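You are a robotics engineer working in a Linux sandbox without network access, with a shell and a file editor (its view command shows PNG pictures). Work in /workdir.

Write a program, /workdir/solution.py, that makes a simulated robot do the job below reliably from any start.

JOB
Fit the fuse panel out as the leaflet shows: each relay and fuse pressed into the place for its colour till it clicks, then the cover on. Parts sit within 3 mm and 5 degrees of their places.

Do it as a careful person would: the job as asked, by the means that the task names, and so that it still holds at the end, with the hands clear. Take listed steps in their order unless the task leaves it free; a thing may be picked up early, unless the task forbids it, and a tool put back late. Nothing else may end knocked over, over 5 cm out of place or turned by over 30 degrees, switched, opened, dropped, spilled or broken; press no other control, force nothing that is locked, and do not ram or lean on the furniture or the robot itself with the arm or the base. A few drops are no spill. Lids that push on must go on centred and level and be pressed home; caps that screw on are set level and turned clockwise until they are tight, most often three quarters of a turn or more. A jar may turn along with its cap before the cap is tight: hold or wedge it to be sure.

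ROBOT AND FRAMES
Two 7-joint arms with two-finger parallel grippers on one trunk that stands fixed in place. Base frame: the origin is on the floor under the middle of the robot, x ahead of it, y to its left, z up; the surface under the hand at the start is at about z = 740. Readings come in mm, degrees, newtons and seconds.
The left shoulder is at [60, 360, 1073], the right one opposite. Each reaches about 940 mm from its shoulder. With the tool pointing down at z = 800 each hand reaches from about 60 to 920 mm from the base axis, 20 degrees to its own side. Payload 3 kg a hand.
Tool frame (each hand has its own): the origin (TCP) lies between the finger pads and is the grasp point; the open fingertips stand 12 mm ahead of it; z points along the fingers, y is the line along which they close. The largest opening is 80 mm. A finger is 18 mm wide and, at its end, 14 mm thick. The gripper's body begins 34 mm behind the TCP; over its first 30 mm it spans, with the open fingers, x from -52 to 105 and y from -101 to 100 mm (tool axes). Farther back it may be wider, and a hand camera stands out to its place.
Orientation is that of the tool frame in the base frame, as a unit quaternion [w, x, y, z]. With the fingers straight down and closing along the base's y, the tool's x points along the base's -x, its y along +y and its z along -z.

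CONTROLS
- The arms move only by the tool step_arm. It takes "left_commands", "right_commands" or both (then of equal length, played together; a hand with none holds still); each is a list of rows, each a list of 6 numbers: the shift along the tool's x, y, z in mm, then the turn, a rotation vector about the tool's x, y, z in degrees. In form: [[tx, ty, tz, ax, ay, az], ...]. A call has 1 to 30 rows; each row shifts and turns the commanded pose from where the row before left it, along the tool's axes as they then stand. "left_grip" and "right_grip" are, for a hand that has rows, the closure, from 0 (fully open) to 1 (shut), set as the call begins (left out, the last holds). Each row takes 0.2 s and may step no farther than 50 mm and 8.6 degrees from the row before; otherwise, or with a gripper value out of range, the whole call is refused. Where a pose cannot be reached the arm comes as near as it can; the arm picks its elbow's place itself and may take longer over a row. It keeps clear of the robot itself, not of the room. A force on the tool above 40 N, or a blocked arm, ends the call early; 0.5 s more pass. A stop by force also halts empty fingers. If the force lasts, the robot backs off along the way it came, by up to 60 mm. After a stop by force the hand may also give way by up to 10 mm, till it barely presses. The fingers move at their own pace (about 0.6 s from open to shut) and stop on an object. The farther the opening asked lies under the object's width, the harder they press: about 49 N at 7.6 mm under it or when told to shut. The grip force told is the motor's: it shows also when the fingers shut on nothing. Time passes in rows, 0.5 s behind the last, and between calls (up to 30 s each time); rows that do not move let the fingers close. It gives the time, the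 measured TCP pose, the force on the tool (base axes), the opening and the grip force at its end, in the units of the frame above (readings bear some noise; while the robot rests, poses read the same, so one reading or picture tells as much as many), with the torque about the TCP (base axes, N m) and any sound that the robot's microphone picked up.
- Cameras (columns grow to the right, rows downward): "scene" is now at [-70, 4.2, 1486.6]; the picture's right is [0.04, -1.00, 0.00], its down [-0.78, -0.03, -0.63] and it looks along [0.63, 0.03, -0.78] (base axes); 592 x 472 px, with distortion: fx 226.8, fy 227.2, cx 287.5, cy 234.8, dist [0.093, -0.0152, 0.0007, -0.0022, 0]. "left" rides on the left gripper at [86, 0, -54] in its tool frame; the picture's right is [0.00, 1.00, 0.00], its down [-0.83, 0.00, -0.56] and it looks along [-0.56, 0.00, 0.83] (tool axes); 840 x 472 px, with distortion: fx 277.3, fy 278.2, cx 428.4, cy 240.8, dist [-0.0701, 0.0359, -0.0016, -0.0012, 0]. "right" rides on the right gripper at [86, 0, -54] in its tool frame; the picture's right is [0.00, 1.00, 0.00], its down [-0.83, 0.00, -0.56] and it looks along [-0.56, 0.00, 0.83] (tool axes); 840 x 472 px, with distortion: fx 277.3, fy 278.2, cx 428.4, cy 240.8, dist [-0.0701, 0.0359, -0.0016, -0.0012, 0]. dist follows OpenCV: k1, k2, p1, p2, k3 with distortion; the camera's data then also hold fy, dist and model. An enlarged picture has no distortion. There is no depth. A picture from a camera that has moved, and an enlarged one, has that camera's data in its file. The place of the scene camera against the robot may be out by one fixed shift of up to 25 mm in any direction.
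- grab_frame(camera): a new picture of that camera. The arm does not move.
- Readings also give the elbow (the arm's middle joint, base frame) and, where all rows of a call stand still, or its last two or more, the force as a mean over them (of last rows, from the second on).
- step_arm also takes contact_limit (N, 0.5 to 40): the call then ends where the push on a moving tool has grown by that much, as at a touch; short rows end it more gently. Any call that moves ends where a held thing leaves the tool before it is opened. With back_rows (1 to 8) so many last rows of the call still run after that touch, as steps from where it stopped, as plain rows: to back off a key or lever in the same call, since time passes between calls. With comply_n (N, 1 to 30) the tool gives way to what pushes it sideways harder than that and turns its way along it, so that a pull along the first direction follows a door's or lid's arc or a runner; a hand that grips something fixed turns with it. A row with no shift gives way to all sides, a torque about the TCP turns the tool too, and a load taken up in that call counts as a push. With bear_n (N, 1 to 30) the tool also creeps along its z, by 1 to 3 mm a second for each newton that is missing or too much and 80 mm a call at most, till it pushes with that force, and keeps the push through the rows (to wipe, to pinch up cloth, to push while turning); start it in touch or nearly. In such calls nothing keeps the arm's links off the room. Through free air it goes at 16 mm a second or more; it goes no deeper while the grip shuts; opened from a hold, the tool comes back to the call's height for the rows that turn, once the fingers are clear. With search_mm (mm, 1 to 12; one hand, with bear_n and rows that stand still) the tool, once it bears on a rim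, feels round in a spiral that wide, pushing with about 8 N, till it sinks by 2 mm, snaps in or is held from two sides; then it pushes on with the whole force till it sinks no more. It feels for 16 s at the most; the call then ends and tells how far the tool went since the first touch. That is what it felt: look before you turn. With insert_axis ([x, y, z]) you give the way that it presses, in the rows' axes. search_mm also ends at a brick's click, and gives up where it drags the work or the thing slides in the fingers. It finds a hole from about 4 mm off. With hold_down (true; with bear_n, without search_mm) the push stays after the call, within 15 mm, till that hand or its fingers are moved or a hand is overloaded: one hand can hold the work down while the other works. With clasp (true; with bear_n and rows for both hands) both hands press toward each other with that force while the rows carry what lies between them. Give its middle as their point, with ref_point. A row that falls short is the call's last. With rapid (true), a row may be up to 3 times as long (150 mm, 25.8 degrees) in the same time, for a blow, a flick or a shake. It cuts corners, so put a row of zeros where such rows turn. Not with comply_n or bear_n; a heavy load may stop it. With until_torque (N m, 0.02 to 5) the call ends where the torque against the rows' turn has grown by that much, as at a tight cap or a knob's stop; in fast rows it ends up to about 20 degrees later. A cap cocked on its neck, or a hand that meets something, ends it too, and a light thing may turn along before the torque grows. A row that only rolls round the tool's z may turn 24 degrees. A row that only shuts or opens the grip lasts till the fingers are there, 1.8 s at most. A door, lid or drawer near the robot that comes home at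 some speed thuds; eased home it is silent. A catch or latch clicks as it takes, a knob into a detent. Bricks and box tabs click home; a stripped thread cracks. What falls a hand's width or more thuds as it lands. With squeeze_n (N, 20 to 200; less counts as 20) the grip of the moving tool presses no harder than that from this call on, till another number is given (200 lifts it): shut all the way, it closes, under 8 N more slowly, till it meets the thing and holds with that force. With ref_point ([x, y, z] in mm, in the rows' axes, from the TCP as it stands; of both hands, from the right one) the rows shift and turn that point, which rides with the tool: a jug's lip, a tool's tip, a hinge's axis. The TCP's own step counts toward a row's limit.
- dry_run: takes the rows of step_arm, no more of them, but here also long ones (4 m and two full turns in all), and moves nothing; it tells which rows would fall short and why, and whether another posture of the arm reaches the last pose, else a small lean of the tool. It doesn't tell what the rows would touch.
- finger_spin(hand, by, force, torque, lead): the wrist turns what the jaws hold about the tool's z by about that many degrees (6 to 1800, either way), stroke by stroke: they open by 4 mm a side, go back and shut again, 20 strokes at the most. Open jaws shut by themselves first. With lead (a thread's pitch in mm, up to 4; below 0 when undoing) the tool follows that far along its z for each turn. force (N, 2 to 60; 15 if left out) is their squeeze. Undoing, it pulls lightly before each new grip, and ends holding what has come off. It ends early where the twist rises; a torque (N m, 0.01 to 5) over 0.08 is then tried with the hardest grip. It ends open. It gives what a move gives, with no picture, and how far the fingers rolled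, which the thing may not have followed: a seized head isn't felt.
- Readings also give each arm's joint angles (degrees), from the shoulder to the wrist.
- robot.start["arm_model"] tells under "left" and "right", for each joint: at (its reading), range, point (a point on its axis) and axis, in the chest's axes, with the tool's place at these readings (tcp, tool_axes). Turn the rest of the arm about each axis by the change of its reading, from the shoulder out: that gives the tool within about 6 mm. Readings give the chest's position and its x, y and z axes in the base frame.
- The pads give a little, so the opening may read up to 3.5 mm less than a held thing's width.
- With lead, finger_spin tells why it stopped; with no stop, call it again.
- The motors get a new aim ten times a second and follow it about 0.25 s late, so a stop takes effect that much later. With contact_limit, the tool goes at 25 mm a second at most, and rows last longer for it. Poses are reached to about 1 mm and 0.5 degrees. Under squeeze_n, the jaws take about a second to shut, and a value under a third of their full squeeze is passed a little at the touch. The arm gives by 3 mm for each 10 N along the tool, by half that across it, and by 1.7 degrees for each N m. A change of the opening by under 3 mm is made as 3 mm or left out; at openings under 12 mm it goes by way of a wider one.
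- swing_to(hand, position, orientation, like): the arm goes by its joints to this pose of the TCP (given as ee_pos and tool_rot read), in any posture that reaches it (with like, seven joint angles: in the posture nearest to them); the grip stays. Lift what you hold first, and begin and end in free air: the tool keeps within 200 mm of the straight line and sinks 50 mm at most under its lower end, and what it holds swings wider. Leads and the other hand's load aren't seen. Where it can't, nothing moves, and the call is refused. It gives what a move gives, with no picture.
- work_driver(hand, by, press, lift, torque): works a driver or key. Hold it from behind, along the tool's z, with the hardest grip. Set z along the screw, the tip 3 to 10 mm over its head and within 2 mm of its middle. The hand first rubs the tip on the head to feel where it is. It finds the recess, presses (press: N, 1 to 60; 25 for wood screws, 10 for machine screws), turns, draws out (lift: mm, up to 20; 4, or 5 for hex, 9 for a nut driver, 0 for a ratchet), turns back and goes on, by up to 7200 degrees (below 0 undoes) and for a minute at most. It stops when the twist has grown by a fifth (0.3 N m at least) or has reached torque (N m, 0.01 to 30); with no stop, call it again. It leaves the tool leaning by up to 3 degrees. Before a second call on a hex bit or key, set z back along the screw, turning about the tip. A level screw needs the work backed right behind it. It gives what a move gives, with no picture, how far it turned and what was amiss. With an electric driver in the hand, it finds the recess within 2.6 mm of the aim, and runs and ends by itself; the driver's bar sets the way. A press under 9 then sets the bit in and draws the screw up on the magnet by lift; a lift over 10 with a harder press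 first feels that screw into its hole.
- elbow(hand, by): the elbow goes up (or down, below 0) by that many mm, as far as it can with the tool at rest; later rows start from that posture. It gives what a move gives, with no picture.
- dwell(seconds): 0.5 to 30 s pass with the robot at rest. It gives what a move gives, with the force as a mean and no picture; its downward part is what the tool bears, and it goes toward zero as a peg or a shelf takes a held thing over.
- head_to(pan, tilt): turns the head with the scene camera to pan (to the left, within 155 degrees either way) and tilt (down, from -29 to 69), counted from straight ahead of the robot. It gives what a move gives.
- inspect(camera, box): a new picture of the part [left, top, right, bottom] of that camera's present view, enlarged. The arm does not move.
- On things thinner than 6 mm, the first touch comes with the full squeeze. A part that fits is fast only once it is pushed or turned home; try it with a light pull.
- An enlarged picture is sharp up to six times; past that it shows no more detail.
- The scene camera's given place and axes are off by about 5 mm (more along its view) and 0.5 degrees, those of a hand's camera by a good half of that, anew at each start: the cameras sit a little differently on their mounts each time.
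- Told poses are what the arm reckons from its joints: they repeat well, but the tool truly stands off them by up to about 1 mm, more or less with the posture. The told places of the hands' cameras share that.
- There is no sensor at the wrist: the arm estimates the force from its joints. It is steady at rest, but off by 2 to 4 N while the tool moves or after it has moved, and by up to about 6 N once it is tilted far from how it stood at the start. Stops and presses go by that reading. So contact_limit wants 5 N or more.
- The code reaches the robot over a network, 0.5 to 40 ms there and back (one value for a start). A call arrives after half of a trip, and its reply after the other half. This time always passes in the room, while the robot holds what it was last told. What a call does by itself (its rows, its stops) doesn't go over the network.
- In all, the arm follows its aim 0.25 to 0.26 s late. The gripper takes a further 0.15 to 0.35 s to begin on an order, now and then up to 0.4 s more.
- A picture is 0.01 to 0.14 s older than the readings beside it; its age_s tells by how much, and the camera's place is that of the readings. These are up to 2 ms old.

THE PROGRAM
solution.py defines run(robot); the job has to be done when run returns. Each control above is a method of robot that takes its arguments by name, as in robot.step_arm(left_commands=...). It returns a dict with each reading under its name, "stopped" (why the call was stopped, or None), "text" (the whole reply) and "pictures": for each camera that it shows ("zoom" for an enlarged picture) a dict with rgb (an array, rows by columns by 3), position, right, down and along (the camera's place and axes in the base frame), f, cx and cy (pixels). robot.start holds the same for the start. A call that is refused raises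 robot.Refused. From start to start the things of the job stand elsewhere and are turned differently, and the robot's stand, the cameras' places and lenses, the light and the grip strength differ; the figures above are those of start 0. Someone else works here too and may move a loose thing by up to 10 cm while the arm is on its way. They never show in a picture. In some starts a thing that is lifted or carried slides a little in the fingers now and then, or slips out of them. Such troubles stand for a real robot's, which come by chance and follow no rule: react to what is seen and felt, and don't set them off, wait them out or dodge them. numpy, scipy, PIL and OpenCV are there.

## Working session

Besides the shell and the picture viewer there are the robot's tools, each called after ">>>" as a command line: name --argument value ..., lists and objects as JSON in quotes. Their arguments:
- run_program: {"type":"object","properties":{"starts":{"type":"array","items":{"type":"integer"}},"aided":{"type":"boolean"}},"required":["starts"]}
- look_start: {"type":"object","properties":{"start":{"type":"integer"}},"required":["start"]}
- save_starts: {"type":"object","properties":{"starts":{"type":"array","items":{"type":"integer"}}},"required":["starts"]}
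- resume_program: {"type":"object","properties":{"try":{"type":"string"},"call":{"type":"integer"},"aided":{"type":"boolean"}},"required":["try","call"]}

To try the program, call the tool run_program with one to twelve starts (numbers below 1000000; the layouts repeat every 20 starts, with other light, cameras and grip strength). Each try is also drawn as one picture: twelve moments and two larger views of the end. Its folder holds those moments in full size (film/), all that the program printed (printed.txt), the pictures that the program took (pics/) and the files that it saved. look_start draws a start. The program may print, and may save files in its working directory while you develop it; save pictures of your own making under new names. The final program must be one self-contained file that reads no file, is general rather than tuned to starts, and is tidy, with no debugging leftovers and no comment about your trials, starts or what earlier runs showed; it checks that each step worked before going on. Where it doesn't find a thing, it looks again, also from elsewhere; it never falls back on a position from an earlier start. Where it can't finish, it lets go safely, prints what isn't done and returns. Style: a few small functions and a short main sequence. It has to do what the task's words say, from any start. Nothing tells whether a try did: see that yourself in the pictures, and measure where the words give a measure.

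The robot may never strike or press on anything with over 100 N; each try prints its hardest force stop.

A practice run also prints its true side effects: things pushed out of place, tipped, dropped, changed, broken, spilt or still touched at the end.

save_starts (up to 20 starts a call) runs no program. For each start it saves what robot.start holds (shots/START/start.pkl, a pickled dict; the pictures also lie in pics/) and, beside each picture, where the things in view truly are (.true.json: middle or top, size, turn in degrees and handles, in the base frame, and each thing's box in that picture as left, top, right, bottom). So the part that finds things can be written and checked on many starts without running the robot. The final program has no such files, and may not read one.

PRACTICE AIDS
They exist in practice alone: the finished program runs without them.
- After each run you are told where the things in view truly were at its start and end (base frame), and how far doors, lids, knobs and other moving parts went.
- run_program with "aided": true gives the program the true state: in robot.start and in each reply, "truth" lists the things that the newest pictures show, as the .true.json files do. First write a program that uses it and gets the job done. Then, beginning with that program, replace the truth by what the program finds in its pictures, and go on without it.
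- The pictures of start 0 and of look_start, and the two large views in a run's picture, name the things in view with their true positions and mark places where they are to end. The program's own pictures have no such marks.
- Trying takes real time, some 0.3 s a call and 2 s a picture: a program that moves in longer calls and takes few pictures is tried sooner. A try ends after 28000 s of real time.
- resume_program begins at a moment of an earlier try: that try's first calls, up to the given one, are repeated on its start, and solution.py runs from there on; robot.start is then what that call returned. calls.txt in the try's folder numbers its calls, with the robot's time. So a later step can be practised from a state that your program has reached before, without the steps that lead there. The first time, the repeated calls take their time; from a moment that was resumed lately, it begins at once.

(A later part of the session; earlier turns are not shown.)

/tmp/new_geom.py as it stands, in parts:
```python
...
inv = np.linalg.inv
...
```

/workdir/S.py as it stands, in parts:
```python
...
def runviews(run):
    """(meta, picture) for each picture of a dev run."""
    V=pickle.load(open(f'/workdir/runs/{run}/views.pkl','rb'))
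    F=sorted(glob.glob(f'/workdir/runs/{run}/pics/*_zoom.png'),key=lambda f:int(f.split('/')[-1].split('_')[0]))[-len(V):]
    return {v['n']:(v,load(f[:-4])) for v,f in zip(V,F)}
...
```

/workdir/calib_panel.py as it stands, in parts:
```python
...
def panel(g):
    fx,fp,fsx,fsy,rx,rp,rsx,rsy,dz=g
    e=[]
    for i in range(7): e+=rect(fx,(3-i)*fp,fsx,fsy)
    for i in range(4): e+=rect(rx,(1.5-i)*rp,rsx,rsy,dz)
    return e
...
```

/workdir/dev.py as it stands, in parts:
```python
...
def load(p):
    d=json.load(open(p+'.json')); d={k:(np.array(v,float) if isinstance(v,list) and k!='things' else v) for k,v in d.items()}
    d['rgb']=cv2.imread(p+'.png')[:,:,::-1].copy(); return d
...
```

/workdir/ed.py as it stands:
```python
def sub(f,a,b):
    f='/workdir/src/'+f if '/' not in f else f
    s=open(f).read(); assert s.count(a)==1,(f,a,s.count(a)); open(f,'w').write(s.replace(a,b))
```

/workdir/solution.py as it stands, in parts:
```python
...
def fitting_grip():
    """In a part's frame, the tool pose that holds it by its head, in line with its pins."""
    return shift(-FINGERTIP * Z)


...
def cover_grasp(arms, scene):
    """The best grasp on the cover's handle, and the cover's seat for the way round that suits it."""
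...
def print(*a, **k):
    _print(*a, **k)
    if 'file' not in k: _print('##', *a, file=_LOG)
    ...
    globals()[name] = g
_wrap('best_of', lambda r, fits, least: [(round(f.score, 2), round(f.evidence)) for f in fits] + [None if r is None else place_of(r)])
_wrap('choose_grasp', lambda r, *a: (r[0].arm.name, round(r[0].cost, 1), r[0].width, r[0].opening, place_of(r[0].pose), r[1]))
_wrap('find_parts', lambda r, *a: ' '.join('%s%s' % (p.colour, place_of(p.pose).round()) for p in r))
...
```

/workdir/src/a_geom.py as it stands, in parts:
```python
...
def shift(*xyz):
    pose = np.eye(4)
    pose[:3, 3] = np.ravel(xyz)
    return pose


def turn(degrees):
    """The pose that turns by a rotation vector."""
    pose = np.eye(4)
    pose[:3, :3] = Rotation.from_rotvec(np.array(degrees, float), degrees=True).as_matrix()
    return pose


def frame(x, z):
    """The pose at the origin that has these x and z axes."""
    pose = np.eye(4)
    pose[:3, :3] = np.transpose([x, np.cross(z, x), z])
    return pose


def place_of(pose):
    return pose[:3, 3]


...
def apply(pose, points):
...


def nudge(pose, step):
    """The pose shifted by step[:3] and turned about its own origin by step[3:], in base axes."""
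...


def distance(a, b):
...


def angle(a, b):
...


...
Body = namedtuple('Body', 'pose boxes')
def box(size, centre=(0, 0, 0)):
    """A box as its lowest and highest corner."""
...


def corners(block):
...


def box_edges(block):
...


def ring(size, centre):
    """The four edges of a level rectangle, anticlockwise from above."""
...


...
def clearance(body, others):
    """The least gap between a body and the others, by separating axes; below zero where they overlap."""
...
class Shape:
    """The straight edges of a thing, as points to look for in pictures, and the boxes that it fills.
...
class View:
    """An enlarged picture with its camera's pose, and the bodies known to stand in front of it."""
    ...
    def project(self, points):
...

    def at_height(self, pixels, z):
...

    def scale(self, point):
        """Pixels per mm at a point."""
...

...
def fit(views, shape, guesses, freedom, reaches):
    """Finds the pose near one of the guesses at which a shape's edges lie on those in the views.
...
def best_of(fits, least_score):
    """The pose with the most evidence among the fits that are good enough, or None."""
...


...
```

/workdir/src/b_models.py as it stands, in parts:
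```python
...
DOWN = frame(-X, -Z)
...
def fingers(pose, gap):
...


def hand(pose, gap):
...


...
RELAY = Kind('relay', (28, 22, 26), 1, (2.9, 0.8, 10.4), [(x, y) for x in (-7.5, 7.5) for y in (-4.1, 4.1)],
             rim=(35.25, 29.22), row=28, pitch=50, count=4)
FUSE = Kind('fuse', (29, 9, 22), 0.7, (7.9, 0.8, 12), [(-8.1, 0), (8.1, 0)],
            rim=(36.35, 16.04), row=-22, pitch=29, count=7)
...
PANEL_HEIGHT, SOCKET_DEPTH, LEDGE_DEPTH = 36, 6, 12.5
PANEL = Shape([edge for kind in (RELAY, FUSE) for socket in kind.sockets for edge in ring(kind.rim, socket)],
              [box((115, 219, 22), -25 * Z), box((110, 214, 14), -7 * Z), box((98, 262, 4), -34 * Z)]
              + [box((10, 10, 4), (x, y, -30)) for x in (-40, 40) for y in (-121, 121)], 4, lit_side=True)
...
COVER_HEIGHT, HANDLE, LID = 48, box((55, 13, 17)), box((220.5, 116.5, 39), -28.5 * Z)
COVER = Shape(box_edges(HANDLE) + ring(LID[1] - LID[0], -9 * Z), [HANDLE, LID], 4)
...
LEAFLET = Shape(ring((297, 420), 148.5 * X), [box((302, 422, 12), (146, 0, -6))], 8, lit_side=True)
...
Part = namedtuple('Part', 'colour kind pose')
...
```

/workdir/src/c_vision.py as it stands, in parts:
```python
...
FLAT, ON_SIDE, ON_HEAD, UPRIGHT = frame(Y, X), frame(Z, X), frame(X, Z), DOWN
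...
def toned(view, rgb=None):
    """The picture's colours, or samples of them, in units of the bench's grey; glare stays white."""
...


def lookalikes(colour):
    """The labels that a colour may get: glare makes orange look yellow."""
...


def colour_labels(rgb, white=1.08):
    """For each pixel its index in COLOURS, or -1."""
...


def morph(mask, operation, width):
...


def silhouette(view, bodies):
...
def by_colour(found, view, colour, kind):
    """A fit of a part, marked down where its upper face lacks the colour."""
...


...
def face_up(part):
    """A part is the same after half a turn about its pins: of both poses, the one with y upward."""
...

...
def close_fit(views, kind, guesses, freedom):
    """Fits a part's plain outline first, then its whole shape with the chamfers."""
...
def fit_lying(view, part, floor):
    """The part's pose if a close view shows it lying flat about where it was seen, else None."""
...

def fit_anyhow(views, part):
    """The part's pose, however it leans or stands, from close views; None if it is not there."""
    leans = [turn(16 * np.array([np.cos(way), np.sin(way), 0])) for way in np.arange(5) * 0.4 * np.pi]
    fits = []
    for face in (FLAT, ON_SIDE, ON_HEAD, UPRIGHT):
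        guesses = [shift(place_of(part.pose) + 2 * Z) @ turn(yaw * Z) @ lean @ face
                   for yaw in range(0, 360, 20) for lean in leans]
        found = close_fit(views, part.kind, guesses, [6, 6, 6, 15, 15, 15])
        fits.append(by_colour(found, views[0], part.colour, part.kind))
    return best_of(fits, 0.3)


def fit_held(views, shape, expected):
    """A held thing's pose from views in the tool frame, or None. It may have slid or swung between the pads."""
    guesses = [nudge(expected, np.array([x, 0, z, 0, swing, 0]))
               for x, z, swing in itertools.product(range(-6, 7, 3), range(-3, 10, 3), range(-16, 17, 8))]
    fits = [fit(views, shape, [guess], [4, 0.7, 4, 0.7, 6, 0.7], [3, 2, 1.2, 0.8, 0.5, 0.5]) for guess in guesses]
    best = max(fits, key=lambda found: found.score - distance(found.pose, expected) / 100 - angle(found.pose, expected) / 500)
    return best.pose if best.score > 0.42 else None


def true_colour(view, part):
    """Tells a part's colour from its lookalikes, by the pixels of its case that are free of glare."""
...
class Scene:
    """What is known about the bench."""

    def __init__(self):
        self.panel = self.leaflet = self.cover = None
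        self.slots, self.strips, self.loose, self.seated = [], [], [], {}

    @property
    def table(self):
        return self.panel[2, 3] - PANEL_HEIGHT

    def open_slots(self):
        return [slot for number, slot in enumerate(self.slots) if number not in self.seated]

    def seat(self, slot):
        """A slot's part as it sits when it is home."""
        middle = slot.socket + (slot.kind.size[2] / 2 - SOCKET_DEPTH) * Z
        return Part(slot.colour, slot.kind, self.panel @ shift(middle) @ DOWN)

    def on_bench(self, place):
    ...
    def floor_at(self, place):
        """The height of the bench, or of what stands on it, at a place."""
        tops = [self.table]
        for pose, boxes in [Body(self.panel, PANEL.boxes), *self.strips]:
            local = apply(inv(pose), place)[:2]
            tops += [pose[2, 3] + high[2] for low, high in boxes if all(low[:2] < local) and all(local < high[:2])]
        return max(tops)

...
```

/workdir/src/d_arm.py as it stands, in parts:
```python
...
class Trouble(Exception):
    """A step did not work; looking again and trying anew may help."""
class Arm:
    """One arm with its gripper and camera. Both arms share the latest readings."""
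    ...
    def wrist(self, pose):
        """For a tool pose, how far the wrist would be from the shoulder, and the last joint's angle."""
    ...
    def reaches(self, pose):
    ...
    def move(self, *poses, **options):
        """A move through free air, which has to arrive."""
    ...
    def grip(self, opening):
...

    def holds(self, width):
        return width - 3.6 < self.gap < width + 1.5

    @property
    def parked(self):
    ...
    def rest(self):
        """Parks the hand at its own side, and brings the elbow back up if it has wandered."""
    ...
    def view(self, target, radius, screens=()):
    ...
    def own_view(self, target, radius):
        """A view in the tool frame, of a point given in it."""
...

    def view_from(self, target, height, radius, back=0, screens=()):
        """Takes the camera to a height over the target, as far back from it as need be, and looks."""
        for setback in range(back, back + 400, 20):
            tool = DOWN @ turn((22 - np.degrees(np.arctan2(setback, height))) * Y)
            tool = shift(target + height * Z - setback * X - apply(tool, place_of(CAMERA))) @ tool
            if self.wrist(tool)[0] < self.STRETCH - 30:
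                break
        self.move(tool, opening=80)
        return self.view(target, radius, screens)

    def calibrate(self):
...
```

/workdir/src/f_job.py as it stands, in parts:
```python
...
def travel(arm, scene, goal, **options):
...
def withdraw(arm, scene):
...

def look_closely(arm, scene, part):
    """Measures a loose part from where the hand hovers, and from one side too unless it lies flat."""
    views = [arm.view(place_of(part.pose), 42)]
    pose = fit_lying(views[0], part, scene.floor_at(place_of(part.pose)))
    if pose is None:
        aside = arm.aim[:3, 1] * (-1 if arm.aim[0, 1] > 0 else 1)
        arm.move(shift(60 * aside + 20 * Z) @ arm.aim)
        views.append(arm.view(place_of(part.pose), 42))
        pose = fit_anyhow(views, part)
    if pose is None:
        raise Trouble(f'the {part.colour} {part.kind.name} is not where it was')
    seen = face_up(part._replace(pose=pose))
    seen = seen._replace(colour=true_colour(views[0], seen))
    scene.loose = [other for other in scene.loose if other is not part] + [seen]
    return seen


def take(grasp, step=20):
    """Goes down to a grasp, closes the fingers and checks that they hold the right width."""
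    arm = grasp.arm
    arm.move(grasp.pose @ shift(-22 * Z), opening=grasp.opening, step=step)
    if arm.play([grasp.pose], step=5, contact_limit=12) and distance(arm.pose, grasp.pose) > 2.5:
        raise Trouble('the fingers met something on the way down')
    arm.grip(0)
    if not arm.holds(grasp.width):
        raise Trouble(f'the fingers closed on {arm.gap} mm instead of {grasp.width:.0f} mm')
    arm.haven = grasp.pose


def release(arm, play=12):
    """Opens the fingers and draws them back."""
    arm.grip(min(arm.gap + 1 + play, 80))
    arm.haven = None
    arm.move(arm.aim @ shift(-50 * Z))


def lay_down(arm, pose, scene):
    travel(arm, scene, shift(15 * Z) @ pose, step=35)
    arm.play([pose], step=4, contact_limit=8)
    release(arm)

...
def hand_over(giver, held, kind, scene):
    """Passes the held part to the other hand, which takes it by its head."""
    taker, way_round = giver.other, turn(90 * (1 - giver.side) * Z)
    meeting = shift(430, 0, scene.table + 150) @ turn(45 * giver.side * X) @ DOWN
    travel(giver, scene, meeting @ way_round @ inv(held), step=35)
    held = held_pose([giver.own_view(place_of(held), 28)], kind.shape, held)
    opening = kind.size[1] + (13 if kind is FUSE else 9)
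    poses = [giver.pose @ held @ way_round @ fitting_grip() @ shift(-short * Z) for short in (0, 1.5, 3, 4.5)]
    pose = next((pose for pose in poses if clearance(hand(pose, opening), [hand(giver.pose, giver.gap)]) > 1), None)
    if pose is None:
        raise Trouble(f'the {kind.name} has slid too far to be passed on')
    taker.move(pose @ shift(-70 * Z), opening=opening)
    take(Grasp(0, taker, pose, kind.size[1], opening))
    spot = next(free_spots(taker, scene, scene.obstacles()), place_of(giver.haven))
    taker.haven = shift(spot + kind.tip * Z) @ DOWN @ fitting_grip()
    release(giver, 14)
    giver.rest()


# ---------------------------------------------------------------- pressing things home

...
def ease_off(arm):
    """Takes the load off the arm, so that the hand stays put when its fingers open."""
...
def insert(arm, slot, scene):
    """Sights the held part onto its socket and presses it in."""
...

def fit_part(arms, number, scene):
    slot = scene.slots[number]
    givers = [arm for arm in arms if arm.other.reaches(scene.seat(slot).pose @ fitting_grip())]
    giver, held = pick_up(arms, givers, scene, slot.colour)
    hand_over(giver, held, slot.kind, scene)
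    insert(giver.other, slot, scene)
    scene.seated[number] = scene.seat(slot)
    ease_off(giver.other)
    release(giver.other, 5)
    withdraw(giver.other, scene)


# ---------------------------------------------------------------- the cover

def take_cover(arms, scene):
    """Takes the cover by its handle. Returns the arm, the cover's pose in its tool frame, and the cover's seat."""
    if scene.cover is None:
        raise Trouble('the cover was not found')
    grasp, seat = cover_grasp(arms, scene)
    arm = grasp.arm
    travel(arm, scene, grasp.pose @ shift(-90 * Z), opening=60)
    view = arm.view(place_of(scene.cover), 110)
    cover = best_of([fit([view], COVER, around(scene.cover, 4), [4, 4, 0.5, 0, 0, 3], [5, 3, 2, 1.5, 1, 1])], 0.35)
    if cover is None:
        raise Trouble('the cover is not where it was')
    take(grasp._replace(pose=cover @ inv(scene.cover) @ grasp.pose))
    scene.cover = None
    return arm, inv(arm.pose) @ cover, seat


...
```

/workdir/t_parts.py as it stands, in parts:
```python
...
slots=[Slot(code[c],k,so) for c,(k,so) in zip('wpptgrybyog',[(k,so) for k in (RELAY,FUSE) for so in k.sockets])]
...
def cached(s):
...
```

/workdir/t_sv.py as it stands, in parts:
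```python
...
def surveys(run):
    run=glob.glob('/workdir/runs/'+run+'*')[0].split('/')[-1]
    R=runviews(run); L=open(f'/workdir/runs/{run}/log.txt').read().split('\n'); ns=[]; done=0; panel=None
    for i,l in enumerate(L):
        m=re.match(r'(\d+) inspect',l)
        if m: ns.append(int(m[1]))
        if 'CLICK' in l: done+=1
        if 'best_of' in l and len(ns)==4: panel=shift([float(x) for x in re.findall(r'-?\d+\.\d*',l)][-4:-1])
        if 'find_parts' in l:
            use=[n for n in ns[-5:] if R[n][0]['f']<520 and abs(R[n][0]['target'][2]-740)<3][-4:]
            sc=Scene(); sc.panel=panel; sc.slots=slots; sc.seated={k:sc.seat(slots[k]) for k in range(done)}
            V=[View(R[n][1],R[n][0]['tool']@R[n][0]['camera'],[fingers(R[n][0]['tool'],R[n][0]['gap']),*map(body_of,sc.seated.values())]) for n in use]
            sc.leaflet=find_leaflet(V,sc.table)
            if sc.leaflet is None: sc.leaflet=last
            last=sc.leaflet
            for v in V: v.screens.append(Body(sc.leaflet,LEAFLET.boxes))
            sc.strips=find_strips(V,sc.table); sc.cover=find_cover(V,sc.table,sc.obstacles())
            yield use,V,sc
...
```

View /workdir/v/a.png

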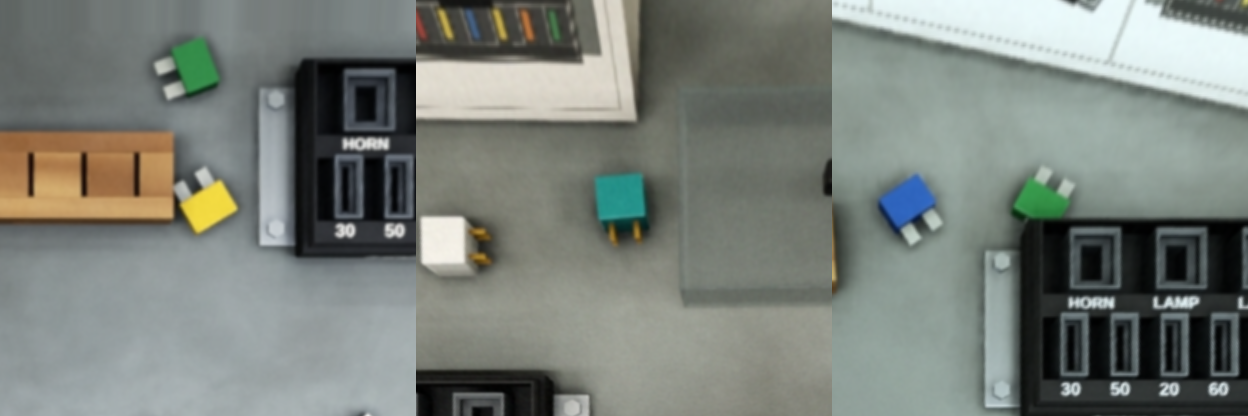

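```bash
cd /workdir && cp -r src old/src_$(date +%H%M) && cat > src/e_plan.py <<'E'


# ---------------------------------------------------------------- choosing grasps

FINGERTIP = 12.5
Grasp = namedtuple('Grasp', 'cost purpose arm pose width opening', defaults=[80])

# In a part's frame, the tool pose that holds it by its head, in line with its pins.
HEAD_GRIP = shift(-FINGERTIP * Z)


def side_grip(kind):
    """In a part's frame, the tool pose that holds it across its width and leaves its head free."""
    return shift(0, 10 if kind is FUSE else 8.5, 7.5) @ frame(Z, -Y)


def lowest(body):
    return min(apply(body.pose, corners(block))[:, 2].min() for block in body.boxes)


def pinches(pose, extent, top, depths, skews=(0,)):
    """Tool poses that close along a level axis of a thing from above: (cost, axis, pose, width) for each.

    extent is the thing's bounding box, depths tell how far under the top the fingertips may go, and skews
    by how many degrees the fingers may be turned off the axis.
    """
    for axis, skew in itertools.product(np.flatnonzero(np.abs(pose[2, :3]) < 0.55), skews):
        closing = apply(turn(skew * Z), pose[:3, axis])
        down = closing[2] * closing - Z
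        down /= norm(down)
        spread = (apply(pose, corners(extent)) - place_of(pose)) @ closing
        middle = place_of(pose) + spread.mean() * closing
        for side, lean, depth, aside in itertools.product((1, -1), range(-44, 45, 11), depths, (0, -6, 6)):
            upright = shift(middle + (top - middle[2]) / down[2] * down) @ frame(np.cross(side * closing, down), down)
            overhang = FINGERTIP * np.cos(np.radians(lean)) + 9.5 * abs(np.sin(np.radians(lean)))
            cost = abs(lean) / 5 + abs(aside) / 2 + (depths[0] - depth) + (skew != 0) * (20 + abs(aside))
            yield cost, axis, upright @ shift(aside, 0, depth - overhang) @ turn(lean * Y), np.ptp(spread)


def strain(arm, pose):
    """A cost for stretching far or reaching across."""
    return max(arm.wrist(pose)[0] - 670, 0) / 6 + max(-arm.side * pose[1, 3], 0) / 40


def best_grasp(grasps, obstacles, table, suits=lambda grasp: True):
    """The grasp that costs least once reach and room are counted in, with the opening that suits it; or None."""
    best = None
    for grasp in sorted(grasps, key=lambda grasp: grasp.cost):
        cost, _, arm, pose, width, _ = grasp
        if best and cost >= best.cost:
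            break
        if pose[2, 2] > -0.65 or not arm.reaches(pose) or lowest(hand(pose, width)) < table + 0.5:
            continue
        room, opening = max((min(clearance(hand(pose, width + 2 * play), obstacles), play - 1), width + 2 * play)
                            for play in (6, 4, 2.5))
        cost += strain(arm, pose) + 1.5 * (5 - room) ** 2
        if room > -0.5 and (not best or cost < best.cost) and suits(grasp):
            best = grasp._replace(cost=cost, opening=opening)
    return best


def direct_grasps(fitters, part):
    """Grasps by which one of the fitters can press the part in, or its other arm can pass the part to it."""
    for arm in fitters:
        for way_round in (0, 180):
            yield Grasp(0, 'press', arm, part.pose @ turn(way_round * Z) @ HEAD_GRIP, part.kind.size[1])
        for cost, offset in ((0, 0 * Y), (3, 2 * Y), (6, -3 * Z)):
            yield Grasp(cost, 'pass', arm.other, part.pose @ shift(offset) @ side_grip(part.kind), part.kind.size[0])


def moving_grasps(arms, part):
    """Grasps that serve only to lay the part down elsewhere."""
    kind = part.kind
    extent = box(kind.size) + np.outer([0, 1], (kind.tip - kind.size[2] / 2) * Z)
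    height = kind.size[np.argmax(np.abs(part.pose[2, :3]))]
    depths = min(height - 2, 17) * np.array([1, 0.7])
    for cost, axis, tool, width in pinches(part.pose, extent, part.pose[2, 3] + height / 2, depths, (0, -22, 22, 45)):
        yield from (Grasp(10 + cost + 8 * (axis == 2), 'move', arm, tool, width) for arm in arms)


def choose_grasp(arms, fitters, part, scene):
    def suits(grasp):
        return grasp.purpose != 'move' or laid_flat(grasp, part) is not None

    obstacles = scene.obstacles(but=part)
    obstacles = [body for body in obstacles if clearance(Body(shift(place_of(part.pose)), [box((330, 330, 600))]), [body]) < 0]
    return best_grasp([*direct_grasps(fitters, part), *moving_grasps(arms, part)], obstacles, scene.table, suits)


def laid_flat(grasp, part):
    """The tool pose that lays a grasped part on a floor through the origin, as flat as the hand allows; or None."""
    held = inv(grasp.pose) @ part.pose
    face = FLAT if held[2, 1] < 0 else FLAT @ turn(180 * Z)
    for lean in (0, 15, -15, 30, -30):
        tool = face @ inv(nudge(held, np.r_[0, 0, 0, lean * Y]))
        part_low, hand_low = lowest(Body(tool @ held, part.kind.shape.boxes)), lowest(hand(tool, grasp.width + 8))
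        if hand_low > part_low - 2.5:
            return shift((1.5 - min(part_low, hand_low)) * Z) @ tool
    return None


def free_spots(arm, scene, obstacles):
    """Clear places on the bench before the panel, the handiest first."""
    spots = [np.array([x, y, scene.table]) for x in np.arange(scene.panel[0, 3] - 130, 300, -35)
             for y in range(-420, 421, 35)]
    spots.sort(key=lambda spot: norm(spot[:2] - (450, 130 * arm.side)))
    return (spot for spot in spots if scene.on_bench(spot - 40 * X)
            and clearance(Body(shift(spot), [box((90, 90, 200))]), obstacles) > 0)


def laying_place(grasp, fitters, part, scene):
    """Where to let go of a grasped part so that it can be passed on: the tool's pose, and the part as it will lie."""
    arm, tool, obstacles = grasp.arm, laid_flat(grasp, part), scene.obstacles(but=part)
    for spot, yaw in itertools.product(free_spots(arm, scene, obstacles), (180, 150, 210, 120, 240, 90, 270, 60, 300, 0)):
        place = shift(spot) @ turn(yaw * Z)
        lying = part._replace(pose=place @ shift(part.kind.size[1] / 2 * Z) @ FLAT)
        if arm.reaches(place @ tool) and clearance(hand(place @ tool, grasp.width + 12), obstacles) > 6 \
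                and best_grasp(direct_grasps(fitters, lying), obstacles, scene.table):
            return place @ tool, lying
    raise Trouble('there is no room to lay a part down')


def cover_grasps(arms, scene, seat):
    """Grasps on the cover's handle by which it can be brought to this seat."""
    for cost, axis, tool, width in pinches(scene.cover, HANDLE, scene.cover[2, 3] + HANDLE[1, 2], (15.5,)):
        last = seat @ inv(scene.cover) @ tool
        for arm in arms:
            if arm.reaches(last) and clearance(hand(last, width), [Body(scene.leaflet, LEAFLET.boxes)]) > 5:
                twist = abs(arm.wrist(last)[1] - arm.wrist(tool)[1])
                yield Grasp(cost + 6 * (axis == 0) + strain(arm, last) + twist / 90, 'cover', arm, tool, width + 1)


def choose_cover_grasp(arms, scene):
    """The best grasp on the cover, and the cover's seat for the way round that suits it."""
    obstacles = [*scene.obstacles(but=scene.cover), Body(scene.cover, [LID])]
    seats = [scene.cover_seat @ turn(yaw * Z) for yaw in (0, 180)]
    options = [(best_grasp(cover_grasps(arms, scene, seat), obstacles, scene.table), seat) for seat in seats]
    if not any(grasp for grasp, _ in options):
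        raise Trouble('no grasp fits the cover')
    return min(options, key=lambda option: option[0].cost if option[0] else np.inf)
E
python - <<'E'
from ed import sub
s=open('src/f_job.py').read()
a=s.index('def look_closely'); b=s.index('# ---------------------------------------------------------------- pressing')
s=s[:a]+'''def look_closely(arm, scene, part):
    """Measures a loose part from where the hand hovers, and from one side too unless it lies flat."""
    views = [arm.view(place_of(part.pose), 42)]
    pose = fit_lying(views[0], part, scene.floor_at(place_of(part.pose)))
    if pose is None:
        aside = arm.aim[:3, 1] * (-1 if arm.aim[0, 1] > 0 else 1)
        arm.move(shift(60 * aside + 20 * Z) @ arm.aim)
        views.append(arm.view(place_of(part.pose), 42))
        pose = fit_anyhow(views, part)
    if pose is None:
        raise Trouble(f'the {part.colour} {part.kind.name} is not where it was')
    seen = face_up(part._replace(pose=pose))
    seen = seen._replace(colour=true_colour(views[0], seen))
    scene.loose = [other for other in scene.loose if other is not part] + [seen]
    return seen


def approach(arms, fitters, scene, part):
    """Hovers over a loose part and measures it with the arm that is to take it. Returns the part and the grasp."""
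    looked = None
    for _ in range(4):
        grasp = choose_grasp(arms, fitters, part, scene)
        if grasp is None and looked:
            break
        arm = grasp.arm if grasp else arms[int(part.pose[1, 3] < 0)]
        hover = grasp.pose @ shift(-75 * Z) if grasp else arm.viewpoint(place_of(part.pose), 180, 80)
        if not arm.other.parked:
            withdraw(arm.other, scene)
        opening = grasp.opening if grasp else 80
        if distance(arm.aim, hover) > 90 or angle(arm.aim, hover) > 15:
            travel(arm, scene, hover, opening=opening)
        elif distance(arm.aim, hover) > 10:
            arm.move(hover, opening=opening)
        if arm is looked:
            return part, grasp
        part, looked = look_closely(arm, scene, part), arm
    raise Trouble(f'no grasp fits the {part.colour} {part.kind.name}')


def take(grasp):
    """Goes down to a grasp, closes the fingers and checks that they hold the right width."""
    arm = grasp.arm
    arm.move(grasp.pose @ shift(-22 * Z), opening=grasp.opening, step=20)
    if arm.play([grasp.pose], step=5, contact_limit=12) and distance(arm.pose, grasp.pose) > 2.5:
        raise Trouble('the fingers met something on the way down')
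    arm.grip(0)
    if not (6 if grasp.purpose == 'move' else grasp.width - 3.6) < arm.gap < grasp.width + 1.5:
        raise Trouble(f'the fingers closed on {arm.gap} mm instead of {grasp.width:.0f} mm')
    arm.haven = grasp.pose


def release(arm, play=12):
    """Opens the fingers and draws them back."""
    arm.grip(min(arm.gap + 1 + play, 80))
    arm.haven = None
    arm.move(arm.aim @ shift(-50 * Z))


def lay_down(arm, pose, scene):
    travel(arm, scene, shift(15 * Z) @ pose, step=35)
    arm.play([pose], step=4, contact_limit=8)
    release(arm)


def pick_up(arms, fitters, scene, colour):
    """Takes up a part of this colour; one that lies badly is first laid somewhere better. Returns it with its grasp."""
    for _ in range(5):
        alike = [part for part in scene.loose if lookalikes(part.colour) == lookalikes(colour)]
        if not alike:
            break
        part, grasp = approach(arms, fitters, scene, next((part for part in alike if part.colour == colour), alike[0]))
        if part.colour != colour:
            continue
        pose, lying = laying_place(grasp, fitters, part, scene) if grasp.purpose == 'move' else (None, None)
        take(grasp)
        scene.loose = [other for other in scene.loose if other is not part]
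        grasp.arm.move(shift(30 * Z) @ grasp.arm.aim, step=15)
        if lying is None:
            return part, grasp
        lay_down(grasp.arm, pose, scene)
        scene.loose.insert(0, lying)
    raise Trouble(f'no {colour} part could be taken up')


def held_pose(views, shape, expected):
    held = fit_held(views, shape, expected)
    if held is None:
        raise Trouble('what was taken up is not in the fingers as it should be')
    return held


def hand_over(giver, held, kind, scene):
    """Passes the held part to the other hand, which takes it by its head."""
    taker, way_round = giver.other, turn(90 * (1 - giver.side) * Z)
    meeting = shift(430, 0, scene.table + 150) @ turn(45 * giver.side * X) @ DOWN
    travel(giver, scene, meeting @ way_round @ inv(held), step=35)
    held = held_pose([giver.own_view(place_of(held), 28)], kind.shape, held)
    opening = kind.size[1] + (13 if kind is FUSE else 9)
    poses = [giver.pose @ held @ way_round @ HEAD_GRIP @ shift(-short * Z) for short in (0, 1.5, 3, 4.5)]
    pose = next((pose for pose in poses if clearance(hand(pose, opening), [hand(giver.pose, giver.gap)]) > 1), None)
    if pose is None:
        raise Trouble(f'the {kind.name} has slid too far to be passed on')
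    taker.move(pose @ shift(-70 * Z), opening=opening)
    take(Grasp(0, 'press', taker, pose, kind.size[1], opening))
    spot = next(free_spots(taker, scene, scene.obstacles()), place_of(giver.haven))
    taker.haven = shift(spot + kind.tip * Z) @ DOWN @ HEAD_GRIP
    release(giver, 14)
    giver.rest()


'''+s[b:]
a=s.index('def fit_part'); b=s.index('# ---------------------------------------------------------------- the cover')
s=s[:a]+'''def fit_part(arms, number, scene):
    slot = scene.slots[number]
    fitters = [arm for arm in arms if arm.reaches(scene.seat(slot).pose @ HEAD_GRIP)]
    part, grasp = pick_up(arms, fitters, scene, slot.colour)
    arm = grasp.arm
    if grasp.purpose == 'pass':
        hand_over(arm, inv(grasp.pose) @ part.pose, slot.kind, scene)
        arm = arm.other
    insert(arm, slot, scene)
    scene.seated[number] = scene.seat(slot)
    ease_off(arm)
    release(arm, 5)
    withdraw(arm, scene)


'''+s[b:]
s=s.replace('fitting_grip()','HEAD_GRIP').replace('= cover_grasp(','= choose_cover_grasp(')
open('src/f_job.py','w').write(s)
sub('d_arm.py','''    def holds(self, width):
        return width - 3.6 < self.gap < width + 1.5

''','')
sub('d_arm.py','''    def view_from(self, target, height, radius, back=0, screens=()):
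        """Takes the camera to a height over the target, as far back from it as need be, and looks."""
''','''    def viewpoint(self, target, height, back):
        """The tool pose that puts the camera at a height over the target, as far back from it as need be."""
''')
sub('d_arm.py','''                break
        self.move(tool, opening=80)
''','''                break
        return tool

    def view_from(self, target, height, radius, back=0, screens=()):
        self.move(self.viewpoint(target, height, back), opening=80)
''')
sub('c_vision.py','''    def open_slots(self):''','''    @property
    def cover_seat(self):
        return self.panel @ shift((COVER_HEIGHT - LEDGE_DEPTH) * Z) @ turn(90 * Z)

    def open_slots(self):''')
sub('c_vision.py','''        for pose, boxes in [Body(self.panel, PANEL.boxes), *self.strips]:
''','''        lids = [] if self.cover is None else [Body(self.cover, [LID])]
        for pose, boxes in [Body(self.panel, PANEL.boxes), *self.strips, *lids]:
''')
sub('/workdir/z_dev.txt',"(r[0].arm.name, round(r[0].cost, 1), r[0].width, r[0].opening, place_of(r[0].pose), r[1])","r and '%s %s cost %.1f w %.1f op %.1f %s lean %.0f' % (r.purpose, r.arm.name, r.cost, r.width, r.opening, place_of(r.pose), np.degrees(np.arccos(min(1, -r.pose[2, 2]))))")
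sub('/workdir/z_dev.txt',"[(round(f.score, 2), round(f.evidence)) for f in fits] + [None if r is None else place_of(r)]","' '.join('%.2f/%d' % (f.score, f.evidence) for f in fits) + ' ' + str(None if r is None else place_of(r))")
E
cat > t_plan.py <<'E'
from t_parts import *
st=pickle.load(open('shots/0/start.pkl','rb'))
arms=[Arm(None,st,n) for n in ('left','right')]; arms[0].other,arms[1].other=arms[1],arms[0]
if __name__=='__main__':
  for s in map(int,sys.argv[1:]):
    sc=cached(s); out=[]; t0=time.time()
    for n,slot in enumerate(sc.slots):
        c=[p for p in sc.loose if p.colour==slot.colour] or [p for p in sc.loose if lookalikes(p.colour)==lookalikes(slot.colour)]
        if not c: out.append('MISSING'); continue
        p=c[0]; fitters=[a for a in arms if a.reaches(sc.seat(slot).pose@HEAD_GRIP)]
        try:
            g=choose_grasp(arms,fitters,p,sc)
            if not g: raise Trouble
            d=g.purpose!='move'
            if not d: laying_place(g,fitters,p,sc)
            room=clearance(hand(g.pose,g.opening),sc.obstacles(but=p))
            out.append(g.arm.name[0]+('' if d else '*%d/%d'%(g.width,np.degrees(np.arccos(-g.pose[2,2]))))+('(%.1f)'%room if room<3 else '')+('!' if not fitters else ''))
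        except Trouble as e: out.append('FAIL%s%s'%(slot.colour,place_of(p.pose).round()))
        sc.loose=[q for q in sc.loose if q is not p]; sc.seated[n]=sc.seat(slot)
    g,seat=choose_cover_grasp(arms,sc)
    print(s,' '.join(out),'cover',g.arm.name[0],round(g.width),round(np.degrees(np.arccos(-g.pose[2,2]))),'%.0fs'%(time.time()-t0))
E
(python t_plan.py 0 1 2 3 4 5 6 7 8 9 > /tmp/o0 & python t_plan.py 10 11 12 13 14 15 16 17 18 19 > /tmp/o1; wait); cat /tmp/o0 /tmp/o1
```

```text
0 r r*28/0 r*28/0 r l l l*29/0 l l l l*34/0 cover r 14 0 2s
1 r r r r(1.2) l*29/1 r l l l l*29/11 l cover r 14 0 2s
2 r r*28/0 r l l l l l*29/22 l*34/1 l r*34/0 cover r 14 22 2s
3 r*28/0 r r r l*28/11 l l l l l*29/11 l cover r 14 0 2s
4 r r r r l*29/22 l l l*29/11 l*34/0 l l cover r 14 0 2s
5 r l*36/22 r*36/1 r l*29/1 l*34/22 l*34/1 l*29/1 l l l*34/11 cover r 14 22 3s
6 r*28/11 r r*28/22 r l l*34/1 l l*29/1 l l l cover r 14 0 2s
7 r r*28/0 r r l*34/22 l r l l l l cover r 14 0 2s
8 r*28/0 r l*36/0 r l*29/1 l l l*29/22 l l*34/2 l cover r 14 0 3s
9 r*28/0 r r l l l l l*29/22 l*29/11 l l cover r 14 0 2s
10 r r r l l l*34/11 l l l*44/0 l l cover r 14 0 2s
11 l r r r*28/11 l*28/22 l*34/0 r l r l l cover r 14 0 2s
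12 r r*28/11 r r*44/22 l*34/0 l l l*33/0 l*34/0 l l cover r 14 0 3s
13 r*28/22 r r r l*29/33 l l l l*39/22 r l cover r 14 0 4s
14 r r l l*28/11 l*29/0 l l l l*34/11 l*34/11 l*33/0 cover r 14 0 3s
15 r r r r*28/3 l l r l r*34/11 l l*29/1 cover r 14 22 2s
16 r l*28/11 r r l*33/0 l l r l l*29/1 l cover r 14 0 2s
17 r*36/0 r r l l*34/0 r*34/11 l r r*29/22 l l cover r 14 0 3s
18 r l r*28/0 l l l l*42/0 l*29/1 l l*34/22 l cover r 14 0 3s
19 r r*36/22 r l l*29/0 l*29/0 l l l l l*44/0 cover r 56 22 2s
```

```bash
cd /workdir && python - <<'E'
from ed import sub
s=open('src/c_vision.py').read(); a=s.index('def fit_anyhow'); b=s.index('def fit_held')
s=s[:a]+'''def patch_middle(views, part):
    """Where the rays meet that go through the patch of a part's colour in each view."""
    across = []
    for view in views:
        expected = view.project(place_of(part.pose))
        mask = np.isin(colour_labels(toned(view)), lookalikes(part.colour)) & ~silhouette(view, view.screens)
        mask = morph(mask, cv2.MORPH_OPEN, int(4 * view.scale(place_of(part.pose))))
        pixel = min(cv2.connectedComponentsWithStats(mask)[3][1:], key=lambda at: norm(at - expected), default=expected)
        ray = view.at_height(pixel, 0) - view.eye
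        across.append(np.eye(3) - np.outer(ray, ray) / (ray @ ray))
    return np.linalg.solve(sum(across), sum(each @ view.eye for each, view in zip(across, views)))


def fit_anyhow(views, part):
    """The part's pose, however it leans or stands, from two close views; None if it is not there."""
    places = [place_of(part.pose) + 2 * Z, patch_middle(views, part)]
    places = places[:1 + (3 < norm(places[1] - places[0]) < 45)]
    leans = [turn(16 * np.array([np.cos(way), np.sin(way), 0])) for way in np.arange(5) * 0.4 * np.pi]
    fits = []
    for place, face in itertools.product(places, (FLAT, ON_SIDE, ON_HEAD, UPRIGHT)):
        guesses = [shift(place) @ turn(yaw * Z) @ lean @ face for yaw in range(0, 360, 20) for lean in leans]
        found = close_fit(views, part.kind, guesses, [6, 6, 6, 15, 15, 15])
        fits.append(by_colour(found, views[0], part.colour, part.kind))
    return best_of(fits, 0.3)


'''+s[b:]
open('src/c_vision.py','w').write(s)
E
cat > t_any.py <<'E'
from t_sv import *
import S
def pairs(run):
    run=glob.glob('/workdir/runs/'+run+'*')[0].split('/')[-1]
    R=runviews(run); L=open(f'/workdir/runs/{run}/log.txt').read().split('\n'); ns=[]
    for i,l in enumerate(L):
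        m=re.match(r'(\d+) inspect',l)
        if m: ns.append(int(m[1]))
        if 'best_of' in l and (l.count('float64')==4 or l.count('/')in(4,8)):
            yield ns[-2:],[View(R[n][1],R[n][0]['tool']@R[n][0]['camera'],[fingers(R[n][0]['tool'],R[n][0]['gap'])]) for n in ns[-2:]],R[ns[-1]][0]['target']
if __name__=='__main__':
  b=S.best_of; S.best_of=lambda f,l:(print('    ',' '.join('%.2f/%d'%x[1:] for x in f),end=' '),b(f,l))[1]
  for a in sys.argv[1:]:
    run,col,lo,step,cnt=a.split(':')
    P=[p for p in pairs(run) if p[0][0]>=int(lo)][::int(step)][:int(cnt)]
    for ns,V,t in P:
        p=Part(col,RELAY if col in('white','teal','purple') else FUSE,shift(t)); t0=time.time()
        q=fit_anyhow(V,p); print(run,ns,t.round(),patch_middle(V,p).round(),None if q is None else (face(q),place_of(q).round(1),q[2,:3].round(2)),'%.0fs'%(time.time()-t0))
E
python t_any.py 023_start2:orange:840:4:9 > /tmp/o0 & python t_any.py 023_start6:white:0:1:5 023_start3:green:660:3:4 023_start5:green:640:4:4 > /tmp/o1; wait; cat /tmp/o0 /tmp/o1 | sed 's/array//g'
```

```text
     0.26/23 0.19/11 0.22/16 0.34/36 0.22/18 0.18/13 0.52/102 0.75/198 023_start2 [841, 844] [441. -77. 751.] [440. -70. 763.] ('U', ([440.1, -69.6, 762.7]), ([-0.01,  0.03, -1.  ])) 5s
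     0.22/13 0.22/18 0.56/109 0.81/211 023_start2 [859, 863] [440. -70. 764.] [440. -70. 763.] ('U', ([440.2, -69.8, 763. ]), ([-0.02,  0.03, -1.  ])) 3s
     0.21/12 0.25/21 0.59/122 0.83/221 023_start2 [878, 880] [440. -70. 763.] [440. -71. 764.] ('U', ([440.1, -70. , 763.3]), ([ 0.01, -0.03, -1.  ])) 3s
     0.21/14 0.20/13 0.29/27 0.77/193 023_start2 [912, 914] [440. -70. 763.] [440. -70. 763.] ('U', ([440.3, -69.4, 762.6]), ([ 0.01, -0.02, -1.  ])) 3s
     0.19/11 0.23/18 0.26/24 0.65/138 023_start2 [928, 930] [440. -69. 762.] [440. -70. 763.] ('U', ([440.3, -69.3, 762.5]), ([ 0.01, -0.01, -1.  ])) 3s
     0.15/8 0.32/34 0.24/20 0.38/36 0.23/14 0.21/16 0.49/83 0.71/152 023_start2 [961, 963] [438. -74. 754.] [440. -70. 763.] ('U', ([440.1, -69.5, 762.4]), ([ 0.01, -0.02, -1.  ])) 5s
     0.21/13 0.25/21 0.58/118 0.82/218 023_start2 [983, 985] [440. -70. 763.] [440. -71. 764.] ('U', ([440.1, -70.1, 763.4]), ([-0.01,  0.03, -1.  ])) 3s
     0.38/36 0.20/13 0.28/26 0.81/212 023_start2 [999, 1001] [440. -70. 763.] [440. -70. 763.] ('U', ([440.1, -69.6, 762.6]), ([ 0.01, -0.03, -1.  ])) 3s
     0.21/12 0.20/15 0.27/25 0.76/186 023_start2 [1036, 1038] [440. -70. 763.] [440. -70. 764.] ('U', ([440.3, -69.6, 762.9]), ([-0.01,  0.02, -1.  ])) 3s
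     0.65/182 0.27/30 0.19/20 0.34/33 0.65/182 0.24/26 0.20/20 0.28/24 023_start6 [30, 32] [ 665. -143.  751.] [ 663. -146.  757.] ('F', ([ 663.1, -143. ,  753.3]), ([0.04, 0.99, 0.17])) 7s
     0.41/79 0.24/23 0.26/32 0.38/42 0.41/79 0.30/38 0.20/21 0.35/34 023_start6 [34, 36] [ 663. -143.  753.] [ 665. -143.  760.] ('F', ([ 662.6, -144. ,  752.6]), ([0.04, 0.99, 0.16])) 6s
     0.59/122 0.33/46 0.23/25 0.40/45 0.59/122 0.29/36 0.18/18 0.38/41 023_start6 [38, 40] [ 663. -144.  753.] [ 666. -142.  759.] ('F', ([ 663. , -143.3,  753. ]), ([0.03, 0.98, 0.18])) 6s
     0.42/82 0.25/26 0.25/29 0.39/43 0.41/79 0.30/41 0.19/19 0.34/33 023_start6 [42, 44] [ 663. -143.  753.] [ 665. -143.  760.] ('F', ([ 662.6, -143.7,  752.8]), ([0.04, 0.99, 0.16])) 6s
     0.68/166 0.29/35 0.25/29 0.39/43 0.68/166 0.28/28 0.25/26 0.31/30 023_start6 [46, 49] [ 663. -144.  753.] [ 666. -140.  757.] ('F', ([ 662.9, -143.2,  754.1]), ([0.03, 0.98, 0.18])) 6s
     0.74/185 0.18/16 0.16/11 0.30/26 023_start3 [661, 663] [590. 139. 747.] [590. 140. 750.] ('F', ([590.5, 139.1, 747.3]), ([0.04, 0.97, 0.23])) 3s
     0.67/151 0.17/14 0.10/6 0.27/23 023_start3 [673, 675] [591. 139. 746.] [590. 140. 749.] ('F', ([590.4, 139.5, 746.5]), ([0.03, 0.97, 0.23])) 3s
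     0.67/155 0.23/18 0.12/9 0.32/24 0.67/155 0.28/25 0.24/19 0.33/35 023_start3 [700, 702] [592. 137. 745.] [591. 140. 750.] ('F', ([590.7, 139.2, 746.9]), ([0.03, 0.97, 0.24])) 5s
     0.64/138 0.17/14 0.13/9 0.28/25 023_start3 [712, 714] [591. 139. 748.] [590. 140. 749.] ('F', ([590.3, 139.6, 746.4]), ([0.03, 0.97, 0.24])) 3s
     0.68/156 0.43/66 0.28/28 0.39/37 0.68/156 0.43/63 0.26/22 0.33/25 023_start5 [676, 678] [647. 138. 744.] [645. 142. 750.] ('F', ([644.6, 141.6, 748.3]), ([-0.29,  0.96, -0.02])) 5s
     0.56/112 0.43/68 0.13/8 0.13/10 023_start5 [692, 694] [645. 141. 748.] [645. 142. 751.] ('F', ([644.4, 140.4, 746.8]), ([-0.27,  0.96,  0.05])) 3s
     0.66/142 0.41/58 0.15/8 0.11/8 023_start5 [708, 710] [645. 141. 748.] [644. 143. 751.] ('F', ([644.4, 142.1, 748.9]), ([-0.29,  0.96, -0.03])) 3s
     0.62/131 0.39/53 0.17/10 0.11/8 023_start5 [741, 743] [644. 141. 747.] [644. 141. 749.] ('F', ([644.4, 140.9, 747.3]), ([-0.28,  0.96, -0.01])) 3s
```

```bash
cd /workdir && cat > t_cov2.py <<'E'
from S import *
lid=ring(LID[1]-LID[0],-9*Z)
SH={'old':COVER,'a':Shape(box_edges(HANDLE)+lid,[HANDLE,LID],np.array([4,1.5,4])),'b':Shape(box_edges(HANDLE)+[e for e in box_edges(HANDLE) if e[0][1]!=e[1][1]]*5+lid,[HANDLE,LID],4)}
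for run in ('021_start0','022_start0','023_start1'):
    R=runviews(run); ks=[k for k in R if 13<R[k][0]['gap']<15][-2:]
    V=[View(R[n][1],R[n][0]['camera'],[fingers(np.eye(4),R[n][0]['gap']+1)]) for n in ks]
    base=shift(0,0,4.2)@frame(X,-Z)
    for name,sh in SH.items():
        F=sorted([fit(V,sh,[shift(x,0,0)@base],[4,.7,4,.7,6,.7],[3,2,1.2,.8,.5,.5]) for x in range(-12,13,2)],key=lambda f:-f.score); D=[]
        for f in F:
            if all(distance(f.pose,g.pose)>.8 for g in D): D.append(f)
        print(run,name,' | '.join('%.2f %.1f %.1f'%(f.score,f.pose[0,3],f.pose[2,3]) for f in D[:4]))
E
python t_cov2.py
```

```text
021_start0 old 0.62 -1.5 4.5 | 0.57 8.7 4.4 | 0.49 -13.3 4.5 | 0.46 -6.5 4.5
021_start0 a 0.58 -1.5 4.5 | 0.53 8.7 4.4 | 0.39 -13.3 4.5
021_start0 b 0.57 -2.2 4.5 | 0.50 -0.2 4.4 | 0.48 13.2 4.4 | 0.42 8.7 4.4
022_start0 old 0.65 -0.9 4.3 | 0.64 9.1 4.3 | 0.55 -5.3 4.4 | 0.55 2.5 4.3
022_start0 a 0.58 9.1 4.3 | 0.56 -0.9 4.3 | 0.45 5.3 4.4 | 0.44 -5.3 4.4
022_start0 b 0.61 -0.9 4.3 | 0.49 9.7 4.3 | 0.49 8.5 4.3 | 0.47 5.2 4.3
023_start1 old 0.67 10.6 5.3 | 0.66 -0.4 5.3 | 0.64 3.5 5.3 | 0.63 6.0 5.3
023_start1 a 0.64 10.7 5.3 | 0.58 -0.4 5.3 | 0.53 7.0 5.3 | 0.50 4.8 5.3
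023_start1 b 0.61 -0.4 5.4 | 0.53 11.2 5.3 | 0.51 -17.3 5.4 | 0.51 1.3 5.3
```

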